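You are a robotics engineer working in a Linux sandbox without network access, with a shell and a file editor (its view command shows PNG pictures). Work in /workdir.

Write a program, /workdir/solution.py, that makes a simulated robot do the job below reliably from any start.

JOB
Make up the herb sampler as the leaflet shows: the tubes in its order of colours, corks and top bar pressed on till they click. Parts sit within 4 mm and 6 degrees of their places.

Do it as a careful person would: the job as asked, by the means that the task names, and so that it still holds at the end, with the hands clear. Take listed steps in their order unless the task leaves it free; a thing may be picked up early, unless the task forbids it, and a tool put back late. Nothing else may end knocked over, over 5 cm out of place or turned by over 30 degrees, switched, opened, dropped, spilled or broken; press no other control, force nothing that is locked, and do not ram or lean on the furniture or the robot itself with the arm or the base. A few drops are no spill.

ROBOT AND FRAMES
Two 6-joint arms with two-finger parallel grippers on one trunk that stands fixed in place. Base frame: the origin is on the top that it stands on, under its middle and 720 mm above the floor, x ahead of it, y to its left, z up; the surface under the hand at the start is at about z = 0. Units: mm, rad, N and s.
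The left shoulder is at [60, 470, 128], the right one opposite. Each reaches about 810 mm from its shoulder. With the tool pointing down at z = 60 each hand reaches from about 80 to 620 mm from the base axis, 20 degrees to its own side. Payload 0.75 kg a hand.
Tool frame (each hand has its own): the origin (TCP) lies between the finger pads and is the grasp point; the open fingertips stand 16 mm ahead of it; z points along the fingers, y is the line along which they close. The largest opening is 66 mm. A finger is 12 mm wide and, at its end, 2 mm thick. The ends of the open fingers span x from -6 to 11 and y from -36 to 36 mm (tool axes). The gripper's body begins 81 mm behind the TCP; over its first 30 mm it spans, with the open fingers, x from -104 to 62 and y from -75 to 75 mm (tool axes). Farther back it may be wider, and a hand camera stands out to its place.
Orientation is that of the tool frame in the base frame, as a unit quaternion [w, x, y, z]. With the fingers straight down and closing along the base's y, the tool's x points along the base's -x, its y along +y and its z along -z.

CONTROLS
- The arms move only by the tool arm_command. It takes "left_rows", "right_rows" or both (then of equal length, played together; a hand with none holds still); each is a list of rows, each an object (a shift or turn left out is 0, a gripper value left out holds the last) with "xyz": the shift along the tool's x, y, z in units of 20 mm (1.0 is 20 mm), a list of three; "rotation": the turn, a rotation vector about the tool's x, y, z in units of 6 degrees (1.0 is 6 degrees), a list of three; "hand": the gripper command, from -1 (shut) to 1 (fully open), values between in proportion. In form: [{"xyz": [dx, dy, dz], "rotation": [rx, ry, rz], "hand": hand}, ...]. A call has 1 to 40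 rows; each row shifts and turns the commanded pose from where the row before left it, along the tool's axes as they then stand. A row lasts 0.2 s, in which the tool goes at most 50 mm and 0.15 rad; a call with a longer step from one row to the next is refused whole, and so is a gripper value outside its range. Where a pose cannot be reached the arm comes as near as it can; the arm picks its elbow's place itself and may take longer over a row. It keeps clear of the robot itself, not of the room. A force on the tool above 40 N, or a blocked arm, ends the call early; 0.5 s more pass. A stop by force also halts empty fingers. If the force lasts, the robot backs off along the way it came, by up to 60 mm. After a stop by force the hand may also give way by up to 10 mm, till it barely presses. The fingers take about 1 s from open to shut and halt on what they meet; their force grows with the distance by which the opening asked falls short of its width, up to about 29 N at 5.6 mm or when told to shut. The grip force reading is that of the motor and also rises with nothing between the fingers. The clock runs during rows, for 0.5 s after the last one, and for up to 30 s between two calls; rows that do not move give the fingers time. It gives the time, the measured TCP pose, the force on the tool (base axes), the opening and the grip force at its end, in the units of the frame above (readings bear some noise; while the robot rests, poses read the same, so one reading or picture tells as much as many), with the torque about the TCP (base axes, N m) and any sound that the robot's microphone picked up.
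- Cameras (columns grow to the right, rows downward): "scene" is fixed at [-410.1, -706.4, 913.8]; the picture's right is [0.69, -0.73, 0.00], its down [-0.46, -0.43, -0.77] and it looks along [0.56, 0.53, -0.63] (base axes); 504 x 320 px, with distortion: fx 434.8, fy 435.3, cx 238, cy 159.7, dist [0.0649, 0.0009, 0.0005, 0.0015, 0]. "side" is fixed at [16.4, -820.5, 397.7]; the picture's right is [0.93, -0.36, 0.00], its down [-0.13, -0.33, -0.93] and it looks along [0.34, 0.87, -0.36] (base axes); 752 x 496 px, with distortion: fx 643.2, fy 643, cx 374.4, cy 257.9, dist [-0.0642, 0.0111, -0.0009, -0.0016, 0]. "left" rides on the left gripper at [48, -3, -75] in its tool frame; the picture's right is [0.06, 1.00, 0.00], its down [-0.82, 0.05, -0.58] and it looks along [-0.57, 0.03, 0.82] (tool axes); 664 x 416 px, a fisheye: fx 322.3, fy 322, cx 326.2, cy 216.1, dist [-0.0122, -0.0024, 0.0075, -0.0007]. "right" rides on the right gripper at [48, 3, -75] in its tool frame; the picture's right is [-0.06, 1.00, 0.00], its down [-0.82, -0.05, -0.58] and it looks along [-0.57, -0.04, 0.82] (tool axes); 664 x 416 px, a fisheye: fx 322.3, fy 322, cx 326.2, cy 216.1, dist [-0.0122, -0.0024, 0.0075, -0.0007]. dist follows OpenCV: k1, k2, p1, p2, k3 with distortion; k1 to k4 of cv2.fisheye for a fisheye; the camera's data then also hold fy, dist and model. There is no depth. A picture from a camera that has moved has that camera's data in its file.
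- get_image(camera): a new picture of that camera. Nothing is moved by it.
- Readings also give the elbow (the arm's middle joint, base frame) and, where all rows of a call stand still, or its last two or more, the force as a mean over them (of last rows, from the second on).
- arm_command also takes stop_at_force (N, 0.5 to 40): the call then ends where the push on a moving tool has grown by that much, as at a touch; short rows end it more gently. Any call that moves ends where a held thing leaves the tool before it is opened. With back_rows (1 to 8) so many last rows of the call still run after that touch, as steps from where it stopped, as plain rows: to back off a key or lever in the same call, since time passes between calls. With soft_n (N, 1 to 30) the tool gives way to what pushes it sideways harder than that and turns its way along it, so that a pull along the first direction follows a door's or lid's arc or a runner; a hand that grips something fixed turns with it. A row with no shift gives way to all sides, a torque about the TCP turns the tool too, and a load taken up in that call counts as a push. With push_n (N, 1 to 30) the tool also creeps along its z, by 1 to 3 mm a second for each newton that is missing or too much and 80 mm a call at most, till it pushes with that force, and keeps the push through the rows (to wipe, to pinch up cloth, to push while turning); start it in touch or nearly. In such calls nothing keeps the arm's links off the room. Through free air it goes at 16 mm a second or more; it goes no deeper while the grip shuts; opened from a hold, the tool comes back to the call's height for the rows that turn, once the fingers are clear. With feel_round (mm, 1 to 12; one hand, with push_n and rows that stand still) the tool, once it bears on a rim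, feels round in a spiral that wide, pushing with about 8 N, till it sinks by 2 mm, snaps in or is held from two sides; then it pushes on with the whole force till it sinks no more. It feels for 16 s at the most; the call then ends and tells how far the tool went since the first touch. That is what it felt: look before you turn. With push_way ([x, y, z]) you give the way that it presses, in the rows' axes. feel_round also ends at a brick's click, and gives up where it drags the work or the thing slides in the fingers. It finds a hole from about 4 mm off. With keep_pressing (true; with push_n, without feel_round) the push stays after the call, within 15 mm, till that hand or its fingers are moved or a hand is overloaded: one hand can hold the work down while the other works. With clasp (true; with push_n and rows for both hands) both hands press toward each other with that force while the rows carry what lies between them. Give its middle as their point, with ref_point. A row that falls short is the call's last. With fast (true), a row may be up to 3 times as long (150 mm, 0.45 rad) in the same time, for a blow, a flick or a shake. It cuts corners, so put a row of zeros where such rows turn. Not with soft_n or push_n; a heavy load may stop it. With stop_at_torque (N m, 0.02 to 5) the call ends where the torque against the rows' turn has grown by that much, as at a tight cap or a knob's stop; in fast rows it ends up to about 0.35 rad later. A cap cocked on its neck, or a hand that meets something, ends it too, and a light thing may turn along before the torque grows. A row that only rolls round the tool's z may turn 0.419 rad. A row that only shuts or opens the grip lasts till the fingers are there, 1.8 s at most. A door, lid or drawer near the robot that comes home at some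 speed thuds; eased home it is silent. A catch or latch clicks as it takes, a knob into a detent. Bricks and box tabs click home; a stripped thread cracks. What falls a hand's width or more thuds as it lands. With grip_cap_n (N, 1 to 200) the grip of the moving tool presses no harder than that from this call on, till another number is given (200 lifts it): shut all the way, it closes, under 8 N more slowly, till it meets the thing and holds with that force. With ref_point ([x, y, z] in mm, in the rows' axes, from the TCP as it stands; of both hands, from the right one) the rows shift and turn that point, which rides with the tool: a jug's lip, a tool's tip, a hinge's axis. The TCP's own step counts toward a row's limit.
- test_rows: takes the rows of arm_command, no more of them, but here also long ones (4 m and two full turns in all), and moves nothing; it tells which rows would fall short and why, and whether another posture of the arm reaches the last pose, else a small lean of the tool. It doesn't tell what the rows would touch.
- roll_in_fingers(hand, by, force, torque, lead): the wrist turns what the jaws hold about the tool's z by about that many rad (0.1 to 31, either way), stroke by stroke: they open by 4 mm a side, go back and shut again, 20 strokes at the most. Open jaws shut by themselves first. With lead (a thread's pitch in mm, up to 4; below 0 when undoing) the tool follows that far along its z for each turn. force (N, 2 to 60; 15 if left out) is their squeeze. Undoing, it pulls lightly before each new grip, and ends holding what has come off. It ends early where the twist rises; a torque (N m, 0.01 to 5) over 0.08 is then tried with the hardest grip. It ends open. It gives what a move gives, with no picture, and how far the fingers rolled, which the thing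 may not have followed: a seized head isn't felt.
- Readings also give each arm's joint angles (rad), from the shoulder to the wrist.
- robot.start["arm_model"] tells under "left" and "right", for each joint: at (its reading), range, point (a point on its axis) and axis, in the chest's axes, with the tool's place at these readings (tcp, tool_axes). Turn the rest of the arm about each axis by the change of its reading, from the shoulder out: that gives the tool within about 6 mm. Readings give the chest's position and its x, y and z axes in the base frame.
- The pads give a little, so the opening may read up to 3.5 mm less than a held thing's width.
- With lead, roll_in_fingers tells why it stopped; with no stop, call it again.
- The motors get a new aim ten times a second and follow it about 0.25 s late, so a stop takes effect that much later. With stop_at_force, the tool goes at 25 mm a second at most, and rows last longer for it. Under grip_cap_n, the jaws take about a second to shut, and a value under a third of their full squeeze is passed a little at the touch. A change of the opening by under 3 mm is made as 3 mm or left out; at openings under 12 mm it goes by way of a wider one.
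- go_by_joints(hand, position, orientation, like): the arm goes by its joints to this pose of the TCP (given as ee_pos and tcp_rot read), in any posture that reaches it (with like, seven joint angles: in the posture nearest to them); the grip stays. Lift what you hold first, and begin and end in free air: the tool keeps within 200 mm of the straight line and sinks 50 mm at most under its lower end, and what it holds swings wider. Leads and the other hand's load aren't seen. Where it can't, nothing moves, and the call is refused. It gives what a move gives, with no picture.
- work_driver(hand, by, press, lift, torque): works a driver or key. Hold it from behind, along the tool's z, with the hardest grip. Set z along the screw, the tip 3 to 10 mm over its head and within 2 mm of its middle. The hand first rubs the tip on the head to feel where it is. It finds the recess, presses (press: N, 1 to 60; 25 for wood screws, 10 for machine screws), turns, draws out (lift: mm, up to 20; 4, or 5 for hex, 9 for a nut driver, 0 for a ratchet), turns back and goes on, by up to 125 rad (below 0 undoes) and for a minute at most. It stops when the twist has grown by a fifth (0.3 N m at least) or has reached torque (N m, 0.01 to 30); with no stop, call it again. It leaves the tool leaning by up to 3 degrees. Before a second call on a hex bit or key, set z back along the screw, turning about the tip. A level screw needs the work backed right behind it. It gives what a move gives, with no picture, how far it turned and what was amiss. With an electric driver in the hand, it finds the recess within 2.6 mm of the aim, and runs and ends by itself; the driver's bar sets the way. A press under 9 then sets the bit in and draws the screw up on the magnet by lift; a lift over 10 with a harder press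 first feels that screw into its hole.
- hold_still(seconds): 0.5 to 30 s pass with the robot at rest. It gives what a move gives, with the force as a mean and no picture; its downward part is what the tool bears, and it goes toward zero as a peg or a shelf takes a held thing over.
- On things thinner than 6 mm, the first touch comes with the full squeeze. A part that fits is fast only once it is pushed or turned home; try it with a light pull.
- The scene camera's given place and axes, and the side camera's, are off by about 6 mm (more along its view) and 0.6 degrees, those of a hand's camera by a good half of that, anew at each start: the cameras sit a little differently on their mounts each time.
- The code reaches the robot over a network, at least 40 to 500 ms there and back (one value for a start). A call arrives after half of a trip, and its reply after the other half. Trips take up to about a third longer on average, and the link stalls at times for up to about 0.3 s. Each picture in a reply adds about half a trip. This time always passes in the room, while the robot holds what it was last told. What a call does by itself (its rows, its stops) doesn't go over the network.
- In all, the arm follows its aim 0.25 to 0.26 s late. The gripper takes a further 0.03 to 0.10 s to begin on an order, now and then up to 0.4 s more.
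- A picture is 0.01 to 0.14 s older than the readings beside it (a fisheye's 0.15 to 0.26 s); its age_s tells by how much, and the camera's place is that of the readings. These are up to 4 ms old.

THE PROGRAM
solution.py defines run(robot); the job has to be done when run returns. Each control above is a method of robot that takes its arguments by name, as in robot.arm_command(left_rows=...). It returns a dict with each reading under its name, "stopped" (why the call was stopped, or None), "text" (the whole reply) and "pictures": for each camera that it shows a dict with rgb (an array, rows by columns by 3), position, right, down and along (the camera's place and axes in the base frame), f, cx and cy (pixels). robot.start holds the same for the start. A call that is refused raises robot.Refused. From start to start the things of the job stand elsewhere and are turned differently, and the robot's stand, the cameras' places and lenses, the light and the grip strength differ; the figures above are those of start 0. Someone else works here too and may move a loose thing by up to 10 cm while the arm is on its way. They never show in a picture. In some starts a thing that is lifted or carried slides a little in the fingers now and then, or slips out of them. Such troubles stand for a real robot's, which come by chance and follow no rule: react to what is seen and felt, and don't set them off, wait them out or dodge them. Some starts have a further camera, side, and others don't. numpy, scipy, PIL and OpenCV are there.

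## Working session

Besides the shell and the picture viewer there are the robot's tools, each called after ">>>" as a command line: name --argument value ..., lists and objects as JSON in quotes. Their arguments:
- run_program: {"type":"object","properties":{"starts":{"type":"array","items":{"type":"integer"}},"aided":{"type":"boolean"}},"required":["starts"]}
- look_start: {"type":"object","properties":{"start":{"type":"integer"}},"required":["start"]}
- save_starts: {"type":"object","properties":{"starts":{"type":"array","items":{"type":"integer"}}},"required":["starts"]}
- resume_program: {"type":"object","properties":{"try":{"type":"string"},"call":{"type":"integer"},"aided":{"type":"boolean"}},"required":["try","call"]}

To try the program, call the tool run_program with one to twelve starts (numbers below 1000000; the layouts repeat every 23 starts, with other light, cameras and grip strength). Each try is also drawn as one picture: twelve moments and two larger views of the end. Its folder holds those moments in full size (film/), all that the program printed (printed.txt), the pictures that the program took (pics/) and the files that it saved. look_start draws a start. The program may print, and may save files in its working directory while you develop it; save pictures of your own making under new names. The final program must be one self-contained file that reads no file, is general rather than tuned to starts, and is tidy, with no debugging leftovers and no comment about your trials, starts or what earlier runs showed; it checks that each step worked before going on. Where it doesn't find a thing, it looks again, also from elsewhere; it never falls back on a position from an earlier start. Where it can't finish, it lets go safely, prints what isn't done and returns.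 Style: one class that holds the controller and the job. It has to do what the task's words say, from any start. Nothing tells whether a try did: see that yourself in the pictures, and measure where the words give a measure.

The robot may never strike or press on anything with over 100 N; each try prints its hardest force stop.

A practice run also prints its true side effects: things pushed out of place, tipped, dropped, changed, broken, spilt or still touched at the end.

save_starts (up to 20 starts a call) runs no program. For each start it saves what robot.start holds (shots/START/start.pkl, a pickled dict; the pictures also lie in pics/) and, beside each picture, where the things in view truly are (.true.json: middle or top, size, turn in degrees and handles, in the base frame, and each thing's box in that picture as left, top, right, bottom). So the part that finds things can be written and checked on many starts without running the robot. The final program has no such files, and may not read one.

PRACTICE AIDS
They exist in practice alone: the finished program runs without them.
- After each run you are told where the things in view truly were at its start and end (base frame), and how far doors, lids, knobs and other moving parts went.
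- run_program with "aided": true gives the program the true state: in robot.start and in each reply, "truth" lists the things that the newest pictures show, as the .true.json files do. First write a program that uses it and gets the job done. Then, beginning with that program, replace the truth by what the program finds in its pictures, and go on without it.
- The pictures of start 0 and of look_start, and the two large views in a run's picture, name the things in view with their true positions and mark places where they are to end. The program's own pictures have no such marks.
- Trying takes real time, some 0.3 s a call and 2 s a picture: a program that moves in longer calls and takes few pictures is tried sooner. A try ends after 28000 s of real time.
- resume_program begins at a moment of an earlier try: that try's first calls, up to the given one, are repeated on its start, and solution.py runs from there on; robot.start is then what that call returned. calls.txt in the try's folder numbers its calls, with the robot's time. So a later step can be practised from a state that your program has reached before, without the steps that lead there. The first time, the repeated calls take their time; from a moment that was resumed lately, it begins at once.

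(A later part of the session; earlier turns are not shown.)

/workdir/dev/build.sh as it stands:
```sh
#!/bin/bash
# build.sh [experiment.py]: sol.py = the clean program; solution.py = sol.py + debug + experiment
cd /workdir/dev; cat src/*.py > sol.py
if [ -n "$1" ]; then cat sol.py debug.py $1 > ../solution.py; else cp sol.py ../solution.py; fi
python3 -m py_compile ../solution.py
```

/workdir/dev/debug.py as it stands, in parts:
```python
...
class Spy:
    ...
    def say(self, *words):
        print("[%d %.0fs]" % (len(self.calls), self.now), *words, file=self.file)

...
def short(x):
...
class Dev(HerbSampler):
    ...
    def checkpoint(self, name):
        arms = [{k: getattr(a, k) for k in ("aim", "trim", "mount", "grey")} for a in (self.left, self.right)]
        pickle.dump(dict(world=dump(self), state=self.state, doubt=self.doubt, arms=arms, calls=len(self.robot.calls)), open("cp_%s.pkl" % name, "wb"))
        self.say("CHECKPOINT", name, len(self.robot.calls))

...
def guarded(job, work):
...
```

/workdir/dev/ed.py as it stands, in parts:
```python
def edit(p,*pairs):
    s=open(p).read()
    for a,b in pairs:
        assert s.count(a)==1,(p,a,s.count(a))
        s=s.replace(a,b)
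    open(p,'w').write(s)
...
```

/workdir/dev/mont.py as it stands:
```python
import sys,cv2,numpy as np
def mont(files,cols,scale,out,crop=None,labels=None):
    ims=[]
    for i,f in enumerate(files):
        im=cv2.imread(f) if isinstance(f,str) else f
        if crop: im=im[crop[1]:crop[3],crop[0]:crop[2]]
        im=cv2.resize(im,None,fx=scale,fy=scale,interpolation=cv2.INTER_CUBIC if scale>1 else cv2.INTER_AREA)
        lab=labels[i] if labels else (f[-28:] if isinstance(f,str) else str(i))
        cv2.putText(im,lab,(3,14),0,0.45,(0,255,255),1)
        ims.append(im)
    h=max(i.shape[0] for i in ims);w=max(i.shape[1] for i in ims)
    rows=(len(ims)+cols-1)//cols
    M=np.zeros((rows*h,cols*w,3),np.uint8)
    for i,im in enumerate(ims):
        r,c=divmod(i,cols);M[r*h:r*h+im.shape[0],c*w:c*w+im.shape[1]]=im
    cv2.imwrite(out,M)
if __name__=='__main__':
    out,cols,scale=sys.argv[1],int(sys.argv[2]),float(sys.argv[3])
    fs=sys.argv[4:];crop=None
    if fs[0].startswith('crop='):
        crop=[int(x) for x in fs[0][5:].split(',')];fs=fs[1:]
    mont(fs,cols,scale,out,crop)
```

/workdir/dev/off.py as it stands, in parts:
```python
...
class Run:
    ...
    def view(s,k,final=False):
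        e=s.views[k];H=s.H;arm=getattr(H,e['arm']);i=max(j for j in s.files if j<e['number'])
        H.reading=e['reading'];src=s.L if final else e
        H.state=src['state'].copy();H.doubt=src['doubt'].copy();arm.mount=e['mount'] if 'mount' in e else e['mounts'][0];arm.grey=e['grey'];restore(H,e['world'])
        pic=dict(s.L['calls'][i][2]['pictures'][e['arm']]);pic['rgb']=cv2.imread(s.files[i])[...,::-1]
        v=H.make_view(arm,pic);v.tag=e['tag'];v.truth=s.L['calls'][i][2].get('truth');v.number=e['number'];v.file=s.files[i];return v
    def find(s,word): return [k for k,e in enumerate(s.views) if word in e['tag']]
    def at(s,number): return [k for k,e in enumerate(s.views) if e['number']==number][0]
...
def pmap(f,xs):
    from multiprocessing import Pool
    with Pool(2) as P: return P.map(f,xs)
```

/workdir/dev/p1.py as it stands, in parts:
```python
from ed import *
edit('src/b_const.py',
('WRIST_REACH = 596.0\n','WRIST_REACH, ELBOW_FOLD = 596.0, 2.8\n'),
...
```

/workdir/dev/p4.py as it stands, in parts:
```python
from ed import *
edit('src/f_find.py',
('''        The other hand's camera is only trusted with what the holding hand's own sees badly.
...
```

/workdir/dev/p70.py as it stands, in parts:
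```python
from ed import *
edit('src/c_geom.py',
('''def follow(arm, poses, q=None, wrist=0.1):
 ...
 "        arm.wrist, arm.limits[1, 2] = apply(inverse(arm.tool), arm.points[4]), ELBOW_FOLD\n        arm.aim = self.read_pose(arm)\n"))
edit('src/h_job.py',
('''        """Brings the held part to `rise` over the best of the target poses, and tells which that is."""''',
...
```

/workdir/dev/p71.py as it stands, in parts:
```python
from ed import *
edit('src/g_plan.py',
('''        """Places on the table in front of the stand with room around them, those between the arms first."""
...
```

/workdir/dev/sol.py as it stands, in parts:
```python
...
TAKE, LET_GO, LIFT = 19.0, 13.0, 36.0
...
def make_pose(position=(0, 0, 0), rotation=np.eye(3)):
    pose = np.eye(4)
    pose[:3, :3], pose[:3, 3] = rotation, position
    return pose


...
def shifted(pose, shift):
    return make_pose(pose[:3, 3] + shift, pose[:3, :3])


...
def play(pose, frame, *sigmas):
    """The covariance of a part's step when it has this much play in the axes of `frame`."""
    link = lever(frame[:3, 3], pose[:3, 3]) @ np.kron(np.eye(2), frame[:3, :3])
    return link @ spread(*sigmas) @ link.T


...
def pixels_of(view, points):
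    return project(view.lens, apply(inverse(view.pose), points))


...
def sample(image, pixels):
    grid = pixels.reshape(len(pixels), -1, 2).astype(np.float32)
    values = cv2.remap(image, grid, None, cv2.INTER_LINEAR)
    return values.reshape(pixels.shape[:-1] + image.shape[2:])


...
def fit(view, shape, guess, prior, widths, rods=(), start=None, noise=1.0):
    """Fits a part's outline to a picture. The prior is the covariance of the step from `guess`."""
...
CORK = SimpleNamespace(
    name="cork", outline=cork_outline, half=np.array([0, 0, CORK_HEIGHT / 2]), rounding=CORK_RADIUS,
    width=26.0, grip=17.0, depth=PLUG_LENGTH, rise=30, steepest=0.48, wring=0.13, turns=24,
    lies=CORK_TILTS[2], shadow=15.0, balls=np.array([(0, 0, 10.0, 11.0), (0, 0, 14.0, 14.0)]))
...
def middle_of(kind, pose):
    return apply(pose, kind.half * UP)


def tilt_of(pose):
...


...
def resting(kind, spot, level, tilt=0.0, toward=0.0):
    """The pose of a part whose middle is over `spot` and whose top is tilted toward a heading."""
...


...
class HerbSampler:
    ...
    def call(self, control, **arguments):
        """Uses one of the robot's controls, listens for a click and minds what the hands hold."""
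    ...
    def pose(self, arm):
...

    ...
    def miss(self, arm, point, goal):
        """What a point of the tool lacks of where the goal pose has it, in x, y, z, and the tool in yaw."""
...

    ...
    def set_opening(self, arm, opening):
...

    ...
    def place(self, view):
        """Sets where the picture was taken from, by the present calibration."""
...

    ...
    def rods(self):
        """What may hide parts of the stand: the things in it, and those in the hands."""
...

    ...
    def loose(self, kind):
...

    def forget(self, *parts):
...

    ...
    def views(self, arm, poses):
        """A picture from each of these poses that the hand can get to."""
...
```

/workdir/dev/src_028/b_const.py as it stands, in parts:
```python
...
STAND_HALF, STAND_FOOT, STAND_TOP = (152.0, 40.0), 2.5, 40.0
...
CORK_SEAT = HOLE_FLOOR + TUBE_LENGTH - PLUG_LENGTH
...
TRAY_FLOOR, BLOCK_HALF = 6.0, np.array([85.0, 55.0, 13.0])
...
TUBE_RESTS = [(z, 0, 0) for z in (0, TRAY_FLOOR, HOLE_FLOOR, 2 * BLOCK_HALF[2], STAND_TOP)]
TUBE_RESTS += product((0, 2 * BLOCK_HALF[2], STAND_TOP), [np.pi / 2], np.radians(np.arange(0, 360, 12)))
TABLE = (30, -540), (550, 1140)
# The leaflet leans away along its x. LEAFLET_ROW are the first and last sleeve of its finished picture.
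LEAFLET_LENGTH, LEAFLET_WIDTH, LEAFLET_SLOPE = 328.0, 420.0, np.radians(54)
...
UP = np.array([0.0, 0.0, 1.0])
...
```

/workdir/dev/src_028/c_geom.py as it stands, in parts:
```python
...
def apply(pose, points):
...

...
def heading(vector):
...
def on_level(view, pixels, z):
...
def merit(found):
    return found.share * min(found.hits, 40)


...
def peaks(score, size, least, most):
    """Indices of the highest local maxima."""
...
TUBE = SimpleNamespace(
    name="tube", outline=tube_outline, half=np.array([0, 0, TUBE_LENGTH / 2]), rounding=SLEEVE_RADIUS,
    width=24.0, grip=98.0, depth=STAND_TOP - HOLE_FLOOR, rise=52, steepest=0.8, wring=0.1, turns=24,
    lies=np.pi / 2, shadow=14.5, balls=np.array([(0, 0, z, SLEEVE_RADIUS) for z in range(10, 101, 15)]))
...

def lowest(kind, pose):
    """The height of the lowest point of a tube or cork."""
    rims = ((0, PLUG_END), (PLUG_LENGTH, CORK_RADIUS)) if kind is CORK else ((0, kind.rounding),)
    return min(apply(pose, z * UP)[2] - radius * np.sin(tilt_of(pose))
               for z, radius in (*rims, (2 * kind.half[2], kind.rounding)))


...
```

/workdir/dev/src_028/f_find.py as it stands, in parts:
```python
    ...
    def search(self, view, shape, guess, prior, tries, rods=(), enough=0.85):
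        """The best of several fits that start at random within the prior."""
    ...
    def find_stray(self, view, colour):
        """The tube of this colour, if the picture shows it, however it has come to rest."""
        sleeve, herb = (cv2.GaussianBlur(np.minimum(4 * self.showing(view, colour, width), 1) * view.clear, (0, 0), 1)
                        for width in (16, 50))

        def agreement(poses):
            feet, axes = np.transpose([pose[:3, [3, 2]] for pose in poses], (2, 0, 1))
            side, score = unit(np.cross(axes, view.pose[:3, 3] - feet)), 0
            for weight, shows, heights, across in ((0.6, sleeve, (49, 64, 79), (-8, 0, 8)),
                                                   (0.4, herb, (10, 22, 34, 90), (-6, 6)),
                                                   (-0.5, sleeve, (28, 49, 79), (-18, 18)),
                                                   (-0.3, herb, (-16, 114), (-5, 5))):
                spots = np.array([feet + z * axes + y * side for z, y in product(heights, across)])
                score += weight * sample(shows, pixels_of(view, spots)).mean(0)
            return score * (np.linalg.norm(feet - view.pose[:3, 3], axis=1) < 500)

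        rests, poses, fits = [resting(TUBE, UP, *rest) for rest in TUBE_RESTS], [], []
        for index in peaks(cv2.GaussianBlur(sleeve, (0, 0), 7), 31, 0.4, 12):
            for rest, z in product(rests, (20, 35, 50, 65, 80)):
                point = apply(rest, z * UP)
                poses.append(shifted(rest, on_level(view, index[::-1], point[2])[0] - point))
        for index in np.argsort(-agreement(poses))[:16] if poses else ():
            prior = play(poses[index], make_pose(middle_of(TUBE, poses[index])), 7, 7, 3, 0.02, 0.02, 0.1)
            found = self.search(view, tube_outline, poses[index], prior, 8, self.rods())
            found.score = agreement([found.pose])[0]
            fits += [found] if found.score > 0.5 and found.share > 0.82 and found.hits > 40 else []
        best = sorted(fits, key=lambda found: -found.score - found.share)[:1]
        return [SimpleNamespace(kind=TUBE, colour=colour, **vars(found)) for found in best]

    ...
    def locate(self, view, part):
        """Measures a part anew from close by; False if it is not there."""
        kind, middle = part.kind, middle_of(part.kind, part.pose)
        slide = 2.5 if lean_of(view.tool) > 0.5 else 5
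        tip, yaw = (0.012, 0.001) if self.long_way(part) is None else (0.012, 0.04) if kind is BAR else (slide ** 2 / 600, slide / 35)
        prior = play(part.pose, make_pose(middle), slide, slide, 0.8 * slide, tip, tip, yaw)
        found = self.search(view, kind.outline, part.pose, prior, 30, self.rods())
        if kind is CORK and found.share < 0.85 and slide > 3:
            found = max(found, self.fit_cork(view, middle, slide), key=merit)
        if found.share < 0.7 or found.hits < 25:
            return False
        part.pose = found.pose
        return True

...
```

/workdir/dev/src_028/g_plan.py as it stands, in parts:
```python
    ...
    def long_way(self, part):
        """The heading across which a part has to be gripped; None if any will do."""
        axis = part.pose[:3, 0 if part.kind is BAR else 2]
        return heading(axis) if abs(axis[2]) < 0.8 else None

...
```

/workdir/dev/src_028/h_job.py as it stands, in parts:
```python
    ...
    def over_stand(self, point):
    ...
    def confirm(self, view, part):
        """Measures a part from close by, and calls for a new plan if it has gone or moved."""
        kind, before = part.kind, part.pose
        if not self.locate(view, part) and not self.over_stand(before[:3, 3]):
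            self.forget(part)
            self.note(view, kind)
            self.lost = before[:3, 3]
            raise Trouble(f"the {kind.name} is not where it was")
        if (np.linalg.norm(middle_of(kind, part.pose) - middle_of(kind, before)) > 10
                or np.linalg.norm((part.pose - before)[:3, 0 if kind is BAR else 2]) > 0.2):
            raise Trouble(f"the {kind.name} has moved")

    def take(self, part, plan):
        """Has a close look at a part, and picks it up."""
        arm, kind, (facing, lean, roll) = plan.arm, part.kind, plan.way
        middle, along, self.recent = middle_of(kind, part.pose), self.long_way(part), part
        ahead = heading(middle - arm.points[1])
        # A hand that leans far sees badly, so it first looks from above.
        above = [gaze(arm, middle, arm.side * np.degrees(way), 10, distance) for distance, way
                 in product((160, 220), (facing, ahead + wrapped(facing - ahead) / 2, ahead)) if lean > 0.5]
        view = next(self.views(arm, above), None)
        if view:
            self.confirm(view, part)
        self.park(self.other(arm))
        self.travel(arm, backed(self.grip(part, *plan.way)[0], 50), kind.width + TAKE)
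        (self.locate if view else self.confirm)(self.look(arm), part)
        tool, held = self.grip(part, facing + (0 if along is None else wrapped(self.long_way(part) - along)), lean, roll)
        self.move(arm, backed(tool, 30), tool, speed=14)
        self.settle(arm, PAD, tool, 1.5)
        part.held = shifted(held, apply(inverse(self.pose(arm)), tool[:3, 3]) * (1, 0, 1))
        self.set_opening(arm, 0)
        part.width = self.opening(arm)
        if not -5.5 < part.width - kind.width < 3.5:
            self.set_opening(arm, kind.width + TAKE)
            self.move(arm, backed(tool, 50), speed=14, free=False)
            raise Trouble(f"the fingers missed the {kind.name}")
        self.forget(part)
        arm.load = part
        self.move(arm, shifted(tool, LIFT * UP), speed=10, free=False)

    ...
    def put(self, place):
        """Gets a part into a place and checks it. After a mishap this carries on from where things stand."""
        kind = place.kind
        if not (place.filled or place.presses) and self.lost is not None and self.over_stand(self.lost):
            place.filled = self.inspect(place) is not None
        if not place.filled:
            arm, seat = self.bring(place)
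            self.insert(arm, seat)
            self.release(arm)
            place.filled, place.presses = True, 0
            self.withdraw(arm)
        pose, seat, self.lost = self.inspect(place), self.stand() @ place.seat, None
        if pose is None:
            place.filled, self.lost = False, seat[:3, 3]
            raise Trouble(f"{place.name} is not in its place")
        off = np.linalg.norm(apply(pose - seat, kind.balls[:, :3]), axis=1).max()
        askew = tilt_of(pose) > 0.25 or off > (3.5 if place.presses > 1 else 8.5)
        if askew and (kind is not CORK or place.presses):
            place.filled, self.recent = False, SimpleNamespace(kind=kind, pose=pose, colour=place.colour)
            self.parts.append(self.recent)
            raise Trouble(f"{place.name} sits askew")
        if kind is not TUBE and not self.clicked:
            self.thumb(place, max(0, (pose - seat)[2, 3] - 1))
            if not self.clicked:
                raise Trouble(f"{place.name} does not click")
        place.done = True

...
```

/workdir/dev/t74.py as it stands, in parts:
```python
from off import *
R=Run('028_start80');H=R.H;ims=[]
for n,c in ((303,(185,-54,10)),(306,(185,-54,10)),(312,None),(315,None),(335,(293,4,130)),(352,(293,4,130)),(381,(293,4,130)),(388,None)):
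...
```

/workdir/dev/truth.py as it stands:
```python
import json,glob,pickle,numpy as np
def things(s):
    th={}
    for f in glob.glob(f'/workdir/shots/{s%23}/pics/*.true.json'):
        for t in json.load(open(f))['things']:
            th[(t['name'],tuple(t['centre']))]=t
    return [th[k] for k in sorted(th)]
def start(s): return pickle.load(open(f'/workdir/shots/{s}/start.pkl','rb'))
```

View /tmp/a.png

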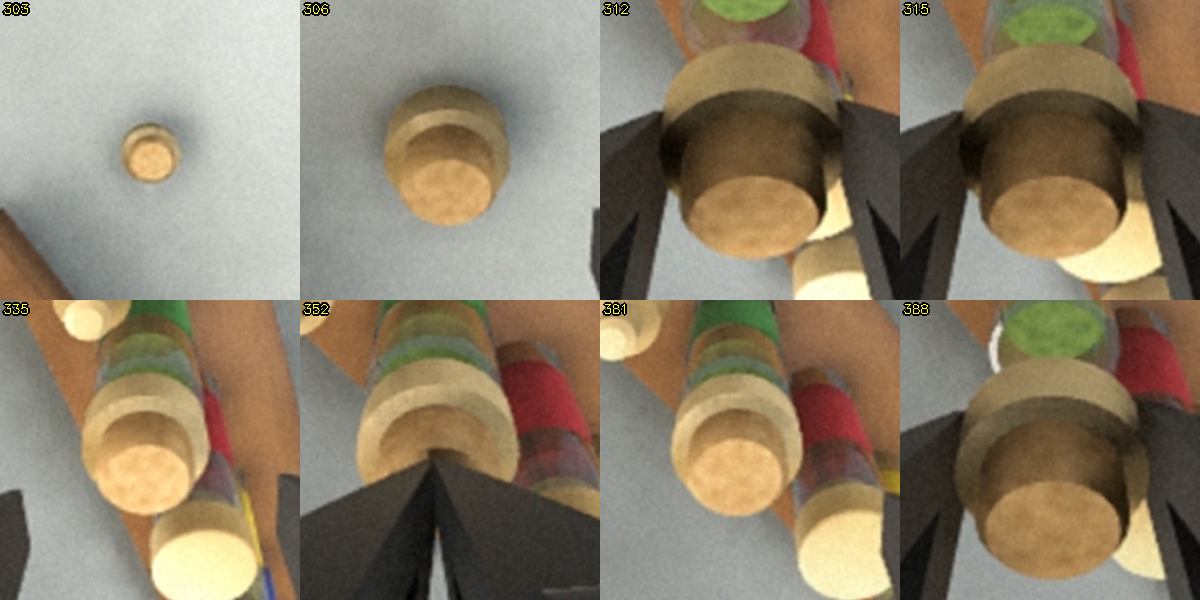

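```bash
cd /workdir/dev; cat > t75.py <<'E'
from off import *
import sys
def both(H,v,spot,doubt):
    out=[]
    for tilt in (0,np.pi):
        fits=[]
        for k in range(5):
            guess=resting(CORK,spot,3,tilt,0);prior=play(guess,make_pose(middle_of(CORK,guess)),doubt,doubt,4,.03,.03,.001)
            fits.append(fit(v,cork_outline,guess,prior,(7,5,3,2),H.rods(),shifted(guess,H.random.normal(size=3)*2)))
        f=max(fits,key=merit);out.append((f.hits,round(f.share,2),round(middle_of(CORK,f.pose)[2],1)))
    return out
R=Run('028_start80');H=R.H
for n in (303,306):
    v=R.view(R.at(n));print(n,both(H,v,np.array([185.7,-54,0]),4))
def one(name):
    R=Run(name);H=R.H;out=[]
    for k in R.find('take'):
        e=R.views[k]
        if any(e['world']['loads']): continue
        v=R.view(k)
        for p in H.loose(CORK):
            m=middle_of(CORK,p.pose)
            if tilt_of(p.pose)<.3 and np.linalg.norm(m-v.pose[:3,3])<330 and sample(v.clear,pixels_of(v,m[None]))[0]>.9:
                b=both(H,v,m,4);out.append((b[0][1],b[1][1],b[0][0],b[1][0],b[0][2],b[1][2],np.linalg.norm(m-v.pose[:3,3]).round()))
    return out
a=np.array(sum(pmap(one,['027_start%d'%s for s in (54,56,57,58,60,62,64,73)]),[]))
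print(len(a));a=a[a[:,0]>.7];print(len(a),np.percentile(a[:,1],[50,90,99,100]));print(a[np.argsort(a[:,0]-a[:,1])[:10]])
E
python3 t75.py
```

```text
303 [(63, 0.97, np.float64(7.5)), (92, 0.93, np.float64(13.8))]
306 [(30, 0.47, np.float64(12.1)), (64, 0.73, np.float64(13.0))]
96
90 [0.445  0.65   0.6988 0.77  ]
[[  1.     0.77  50.    47.     9.8   19.8  177.  ]
 [  0.85   0.6   69.    52.     9.5   18.9  258.  ]
 [  0.83   0.55  53.    49.     9.1   17.2  146.  ]
 [  0.98   0.69  63.    61.    16.2   27.   132.  ]
 [  0.98   0.67  62.    60.    15.3   25.8  138.  ]
 [  0.98   0.67  63.    59.    16.5   26.7  152.  ]
 [  0.97   0.66  62.    58.    15.5   25.6  155.  ]
 [  0.98   0.67  63.    60.    16.3   26.7  148.  ]
 [  0.98   0.66  62.    59.    15.4   26.2  147.  ]
 [  0.95   0.63  61.    56.    16.2   26.6  153.  ]]
```

```bash
cd /workdir/dev; rm -f /tmp/a.png; python3 show.py 2 0.9 028_start85:97,103 028_start75:98,101
```

```text
(no output)
```

View /tmp/a.png

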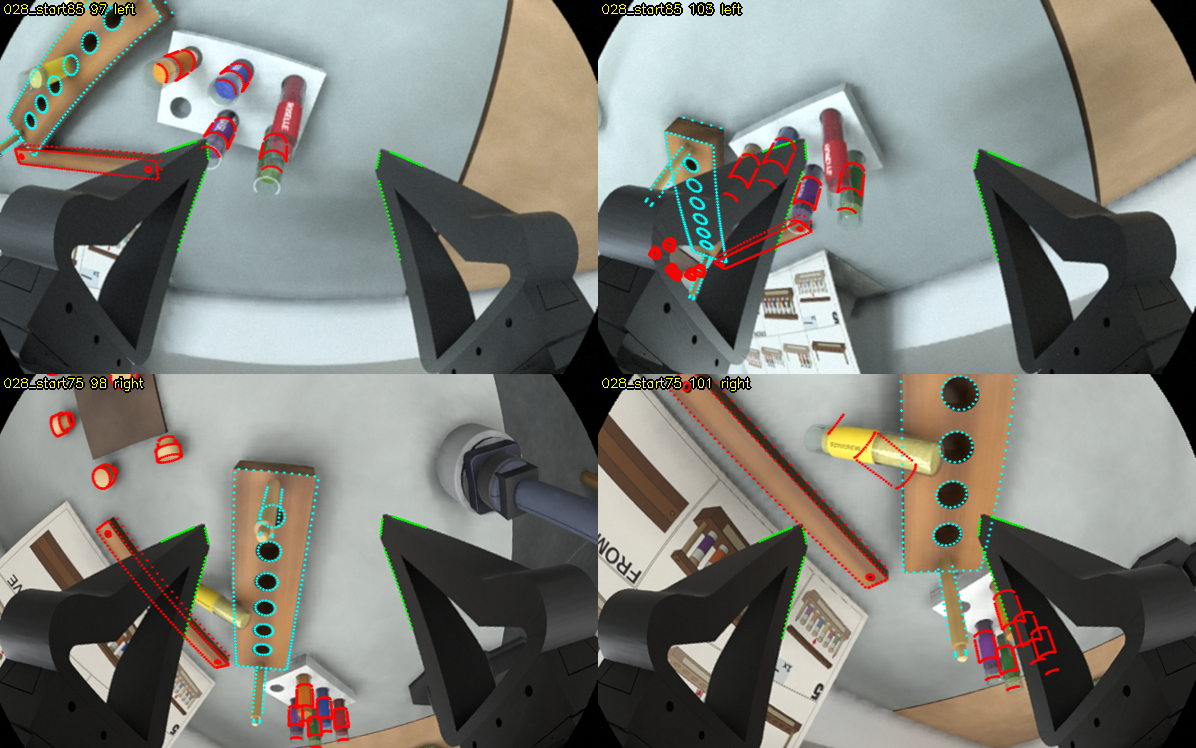

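```bash
cd /workdir/dev; cat t62.py t63.py | head -60
```

```text
from off import *
import time
NAMES=['moringa','roselle','lemongrass','blue pea','turmeric','basil']
def job(s):
    R=Run('024_start%d'%s);H=R.H;lines=[];allt={}
    vs=[R.view(k,True) for k in R.find('fallen')]
    for v in vs:
        for t in v.truth: allt[t['name']]=t
    for v in vs:
        for t in allt.values():
            if t['name'].endswith(' tube') and (t['tilt']>5 or t['centre'][2]!=61):
                place=[p for p in H.places if p.name=='tube %d'%(NAMES.index(t['name'][:-5])+1)][0]
                fs=H.find_stray(v,place.colour)
                c=np.array(t['centre']);d=np.linalg.norm(c-v.pose[:3,3])
                lines+=[(s,v.number,t['name'][:4],int(c[2]),t['tilt'],int(d),(middle_of(TUBE,f.pose)-c).round().astype(int).tolist(),int(np.degrees(tilt_of(f.pose))),f.hits,round(f.share,2),round(float(f.score),2)) for f in fs]
    return lines
if __name__=='__main__':
  L=sum(pmap(job,[0,3,6,20,9,16]),[]);pickle.dump(L,open('/tmp/strays.pkl','wb'))
import pickle,numpy as np,sys
L=pickle.load(open('/tmp/strays.pkl','rb'));a,b,c=map(float,sys.argv[1:4])
G={}
for l in L:
    g=G.setdefault((l[0],l[2],l[3],l[4]),[0,0])
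    if l[10]>a and l[9]>b and l[8]>c:
        ok=np.linalg.norm(l[6])<17 and abs(l[7]-l[4])<10;g[not ok]+=1
        if not ok: print('  false',l)
print(G)
```

```bash
cd /workdir/dev; cat > p72.py <<'E'
from ed import *
edit('src/c_geom.py',
('''    return found.share * min(found.hits, 40)
''','''    """How good a cork's fit is. One on its head also fits as a lower one that stands upright, so it counts more."""
    return found.share * min(found.hits, 40) * (1.2 if tilt_of(found.pose) > 3 and found.share > 0.8 else 1)
'''))
edit('src/h_job.py',
('''        if not -5.5 < part.width - kind.width < 3.5:
            self.set_opening(arm, kind.width + TAKE)
''','''        if not -5.5 < part.width - kind.width < 3.5:
            self.lost = middle
            self.forget(part)
            self.set_opening(arm, kind.width + TAKE)
'''))
E
cat > e26.py <<'E'


class Slipper(Dev):
    """Lets go of each part once, early in the lift."""
    due, seen = False, ()

    def put(self, place):
        if place.name not in self.seen: self.seen, self.due = (*self.seen, place.name), True
        return super().put(place)

    def send(self, arm, aims, opening=None):
        if self.due and arm.load:
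            self.due = False
            super().send(arm, aims[:int(self.chance.integers(4, 7))])
            self.say("DROP", arm.load.kind.name, short(self.pose(arm)))
            self.robot.arm_command(**{arm.name + "_rows": [{"hand": 2 * (arm.load.width + 3.5) / 66 - 1}, {}]})
            return self.call(self.robot.arm_command, **{arm.name + "_rows": [{"hand": -1}]})
        super().send(arm, aims, opening)


def run(robot):
    H = Slipper(robot)
    H.chance = np.random.default_rng(int(abs(robot.start["left_ee_pos"][0]) * 10))
    guarded(H, H.run)
    H.checkpoint("end")
E
grep -n "self.lost\b" src/h_job.py | cut -c1-170
```

```text
51:        if self.lost is not None:
52:            lookouts.sort(key=lambda pair: np.linalg.norm(apply(pair[1], CAMERA + 320 * CLEAR_SIGHT)[:2] - self.lost[:2]))
56:        self.lost = None
124:            self.lost = before[:3, 3]
218:        self.survey(kind, lambda: self.candidates(place) and (self.lost is None or self.all_found(kind)))
339:            place.filled, self.lost = False, top
347:        if not (place.filled or place.presses) and self.lost is not None and self.over_stand(self.lost):
355:        pose, seat, self.lost = self.inspect(place), self.stand() @ place.seat, None
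357:            place.filled, self.lost = False, seat[:3, 3]
```

```bash
cd /workdir/dev; cat > p73.py <<'E'
from ed import *
edit('src/b_const.py',
('''TUBE_RESTS += product((0, 2 * BLOCK_HALF[2], STAND_TOP), [np.pi / 2], np.radians(np.arange(0, 360, 12)))
''','''TUBE_RESTS += product((0, 2 * BLOCK_HALF[2], STAND_TOP), [np.pi / 2], np.radians(np.arange(0, 360, 12)))
TUBE_RESTS += product([TRAY_FLOOR], np.radians([25, 45, 70, 112]), np.radians(np.arange(0, 360, 15)))
'''))
edit('src/c_geom.py',
('''def lowest(kind, pose):''','''def leaning(pose):
    """Whether a tube neither stands nor lies."""
    return 0.15 < abs(pose[2, 2]) < 0.98


def lowest(kind, pose):'''))
edit('src/f_find.py',
('''        for index in peaks(cv2.GaussianBlur(sleeve, (0, 0), 7), 31, 0.4, 12):
            for rest, z in product(rests, (20, 35, 50, 65, 80)):
                point = apply(rest, z * UP)
                poses.append(shifted(rest, on_level(view, index[::-1], point[2])[0] - point))
        for index in np.argsort(-agreement(poses))[:16] if poses else ():
            prior = play(poses[index], make_pose(middle_of(TUBE, poses[index])), 7, 7, 3, 0.02, 0.02, 0.1)
            found = self.search(view, tube_outline, poses[index], prior, 8, self.rods())
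            found.score = agreement([found.pose])[0]
''','''        for index, z in product(peaks(cv2.GaussianBlur(sleeve, (0, 0), 7), 31, 0.4, 12), (20, 35, 50, 65, 80)):
            points = np.array([apply(rest, z * UP) for rest in rests])
            poses += map(shifted, rests, on_level(view, index[::-1], points[:, 2]) - points)
        for index in np.argsort(-agreement(poses))[:24] if poses else ():
            guess, (sink, tip) = poses[index], (7, 0.12) if leaning(poses[index]) else (3, 0.02)
            prior = play(guess, make_pose(middle_of(TUBE, guess)), 7, 7, sink, tip, tip, 0.1)
            found = self.search(view, tube_outline, guess, prior, 8, self.rods())
            found.score = agreement([found.pose])[0]
'''),
("            return score * (np.linalg","            score -= 0.08 * np.array([leaning(pose) for pose in poses])\n            return score * (np.linalg"),
("        prior = play(part.pose, make_pose(middle), slide, slide, 0.8 * slide, tip, tip, yaw)\n",
 "        tip *= 2.5 if kind is TUBE and leaning(part.pose) else 1\n        prior = play(part.pose, make_pose(middle), slide, slide, 0.8 * slide, tip, tip, yaw)\n"))
edit('src/g_plan.py',("if abs(axis[2]) < 0.8 else None","if abs(axis[2]) < 0.98 else None"))
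edit('src/h_job.py',
('''        """Measures a part from close by, and calls for a new plan if it has gone or moved."""''',
 '''        """Measures a part from close by, and calls for a new plan if it has moved or has gone from the table."""'''),
("and not self.over_stand(before[:3, 3]):","and before[2, 3] < CORK_SEAT - 10:"),
("            place.filled, self.recent = False, SimpleNamespace(kind=kind, pose=pose, colour=place.colour)\n",
 "            place.filled, place.presses = False, 0\n            self.recent = SimpleNamespace(kind=kind, pose=pose, colour=place.colour)\n"))
E
python3 p72.py; python3 p73.py; ./build.sh none.py; cat > t76.py <<'E'
from off import *
import time
def one(a):
    name,pl,lo,hi=a;R=Run(name);H=R.H;out=[]
    for k,e in enumerate(R.views):
        if lo<=e['number']<=hi:
            v=R.view(k);place=[p for p in H.places if p.name==pl][0];t=time.time();f=H.find_stray(v,place.colour)
            out+=['%d %s h%.0f %d %.2f %.2f %.0fs'%(v.number,short(x),np.degrees(heading(x.pose[:3,2])),x.hits,x.share,x.score,time.time()-t) for x in f]
    return '\n'.join(out)
print('\n--\n'.join(pmap(one,[('028_start85','tube 2',95,145),('028_start75','tube 3',65,105)])))
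E
python3 t76.py; python3 t62.py; python3 t63.py 0.5 0.82 40
```

```text
97 tube([355.3, 328.5, 57.4] t32) h-14 62 0.86 0.89 3s
100 tube([359.1, 328.1, 55.8] t37) h-14 63 0.88 0.90 2s
103 tube([354.1, 324.9, 62.8] t32) h-14 62 0.86 0.88 2s
106 tube([358.2, 333.5, 57.8] t30) h-13 62 0.86 0.90 2s
109 tube([353.1, 328.2, 61.2] t30) h-15 64 0.89 0.85 2s
112 tube([353.2, 330.4, 65.6] t30) h-13 63 0.88 0.87 3s
115 tube([310.5, 324.0, 61.9] t33) h-159 63 0.89 0.58 2s
118 tube([388.3, 348.2, 56.5] t42) h-134 61 0.85 0.66 2s
--
67 tube([358.1, 38.2, 35.6] t119) h-30 72 1.00 0.76 3s
70 tube([357.5, 38.8, 36.4] t119) h-31 70 0.97 0.77 2s
73 tube([365.0, -290.2, 37.0] t115) h-57 69 0.96 0.59 2s
76 tube([406.3, -224.9, 35.2] t118) h-66 68 0.94 0.59 2s
79 tube([356.9, 39.7, 38.0] t119) h-31 71 0.99 0.73 2s
82 tube([392.2, -136.0, 36.7] t123) h-74 68 0.94 0.60 3s
85 tube([387.7, -145.5, 31.6] t64) h132 61 0.85 0.71 2s
88 tube([403.3, -133.0, 36.3] t121) h-96 68 0.94 0.60 2s
95 tube([377.1, -153.7, 55.5] t30) h159 69 0.96 0.60 2s
98 tube([349.4, 66.3, 38.6] t90) h-73 50 0.83 0.81 2s
104 tube([354.1, 40.6, 37.9] t121) h-30 63 0.88 0.82 2s
  false (0, 192, 'rose', 38, 90, 407, [-49, -24, 14], 34, 60, 0.83, 0.63)
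  false (0, 198, 'rose', 38, 90, 348, [-59, -15, 20], 30, 66, 0.92, 0.57)
  false (3, 170, 'blue', 55, 0, 453, [-5, -30, -17], 134, 61, 0.85, 0.56)
  false (6, 172, 'lemo', 95, 0, 346, [-7, 10, -42], 9, 60, 0.94, 0.78)
  false (6, 178, 'lemo', 95, 0, 223, [91, -217, -59], 123, 66, 0.92, 0.6)
  false (6, 181, 'lemo', 95, 0, 246, [71, -378, -58], 120, 69, 0.96, 0.58)
  false (6, 184, 'lemo', 95, 0, 163, [108, -310, -61], 120, 60, 0.83, 0.63)
  false (6, 190, 'lemo', 95, 0, 249, [82, -218, -56], 123, 66, 0.92, 0.59)
  false (6, 200, 'lemo', 95, 0, 299, [81, -234, -48], 28, 68, 0.94, 0.6)
  false (20, 92, 'basi', 81, 0, 248, [6, -9, -16], 0, 61, 0.86, 0.7)
  false (20, 95, 'mori', 55, 0, 339, [0, -5, -6], 23, 60, 0.83, 0.51)
  false (20, 116, 'mori', 55, 0, 267, [7, 4, 5], 29, 61, 0.85, 0.62)
  false (9, 117, 'rose', 65, 0, 317, [-1, 10, -11], 34, 48, 0.83, 0.6)
  false (9, 138, 'rose', 65, 0, 272, [-7, 1, -12], 38, 57, 0.84, 0.53)
  false (16, 120, 'rose', 65, 0, 269, [7, -9, -2], 21, 62, 0.86, 0.62)
{(0, 'rose', 38, 90): [6, 2], (0, 'basi', 55, 0): [5, 0], (0, 'mori', 13, 90): [4, 0], (3, 'rose', 13, 90): [2, 0], (3, 'blue', 55, 0): [4, 1], (6, 'lemo', 95, 0): [5, 6], (6, 'blue', 55, 0): [6, 0], (6, 'basi', 13, 90): [4, 0], (20, 'mori', 55, 0): [4, 2], (20, 'basi', 81, 0): [1, 1], (20, 'turm', 13, 90): [1, 0], (9, 'rose', 65, 0): [1, 2], (16, 'rose', 65, 0): [2, 1]}
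```

```bash
cd /workdir/dev; cat > p74.py <<'E'
from ed import *
edit('src/f_find.py',
("guess, (sink, tip) = poses[index], (7, 0.12) if leaning(poses[index]) else (3, 0.02)","guess = poses[index]\n            sink, tip, least = (7, 0.12, 0.72) if leaning(guess) else (3, 0.02, 0.5)"),
("found.score > 0.5 and","found.score > least and"))
E
python3 p74.py; ./build.sh none.py; python3 t76.py; python3 t62.py; python3 t63.py 0.5 0.82 40
```

```text
97 tube([355.3, 328.5, 57.4] t32) h-14 62 0.86 0.89 1s
100 tube([359.1, 328.1, 55.8] t37) h-14 63 0.88 0.90 2s
103 tube([354.1, 324.9, 62.8] t32) h-14 62 0.86 0.88 2s
106 tube([358.2, 333.5, 57.8] t30) h-13 62 0.86 0.90 2s
109 tube([353.1, 328.2, 61.2] t30) h-15 64 0.89 0.85 2s
112 tube([353.2, 330.4, 65.6] t30) h-13 63 0.88 0.87 2s
--
67 tube([358.1, 38.2, 35.6] t119) h-30 72 1.00 0.76 1s
70 tube([357.5, 38.8, 36.4] t119) h-31 70 0.97 0.77 2s
79 tube([356.9, 39.7, 38.0] t119) h-31 71 0.99 0.73 2s
98 tube([349.4, 66.3, 38.6] t90) h-73 50 0.83 0.81 2s
104 tube([354.1, 40.6, 37.9] t121) h-30 63 0.88 0.82 2s
  false (6, 172, 'lemo', 95, 0, 346, [-7, 10, -42], 9, 60, 0.94, 0.78)
  false (20, 92, 'basi', 81, 0, 248, [6, -9, -16], 0, 61, 0.86, 0.7)
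{(0, 'rose', 38, 90): [6, 0], (0, 'basi', 55, 0): [5, 0], (0, 'mori', 13, 90): [4, 0], (3, 'rose', 13, 90): [2, 0], (3, 'blue', 55, 0): [4, 0], (6, 'lemo', 95, 0): [5, 1], (6, 'blue', 55, 0): [6, 0], (6, 'basi', 13, 90): [4, 0], (20, 'mori', 55, 0): [4, 0], (20, 'basi', 81, 0): [1, 1], (20, 'turm', 13, 90): [1, 0], (9, 'rose', 65, 0): [1, 0], (16, 'rose', 65, 0): [3, 0]}
```

```bash
cd /workdir/dev; ./build.sh e26.py; cp -r src src_029
```

```text
(no output)
```

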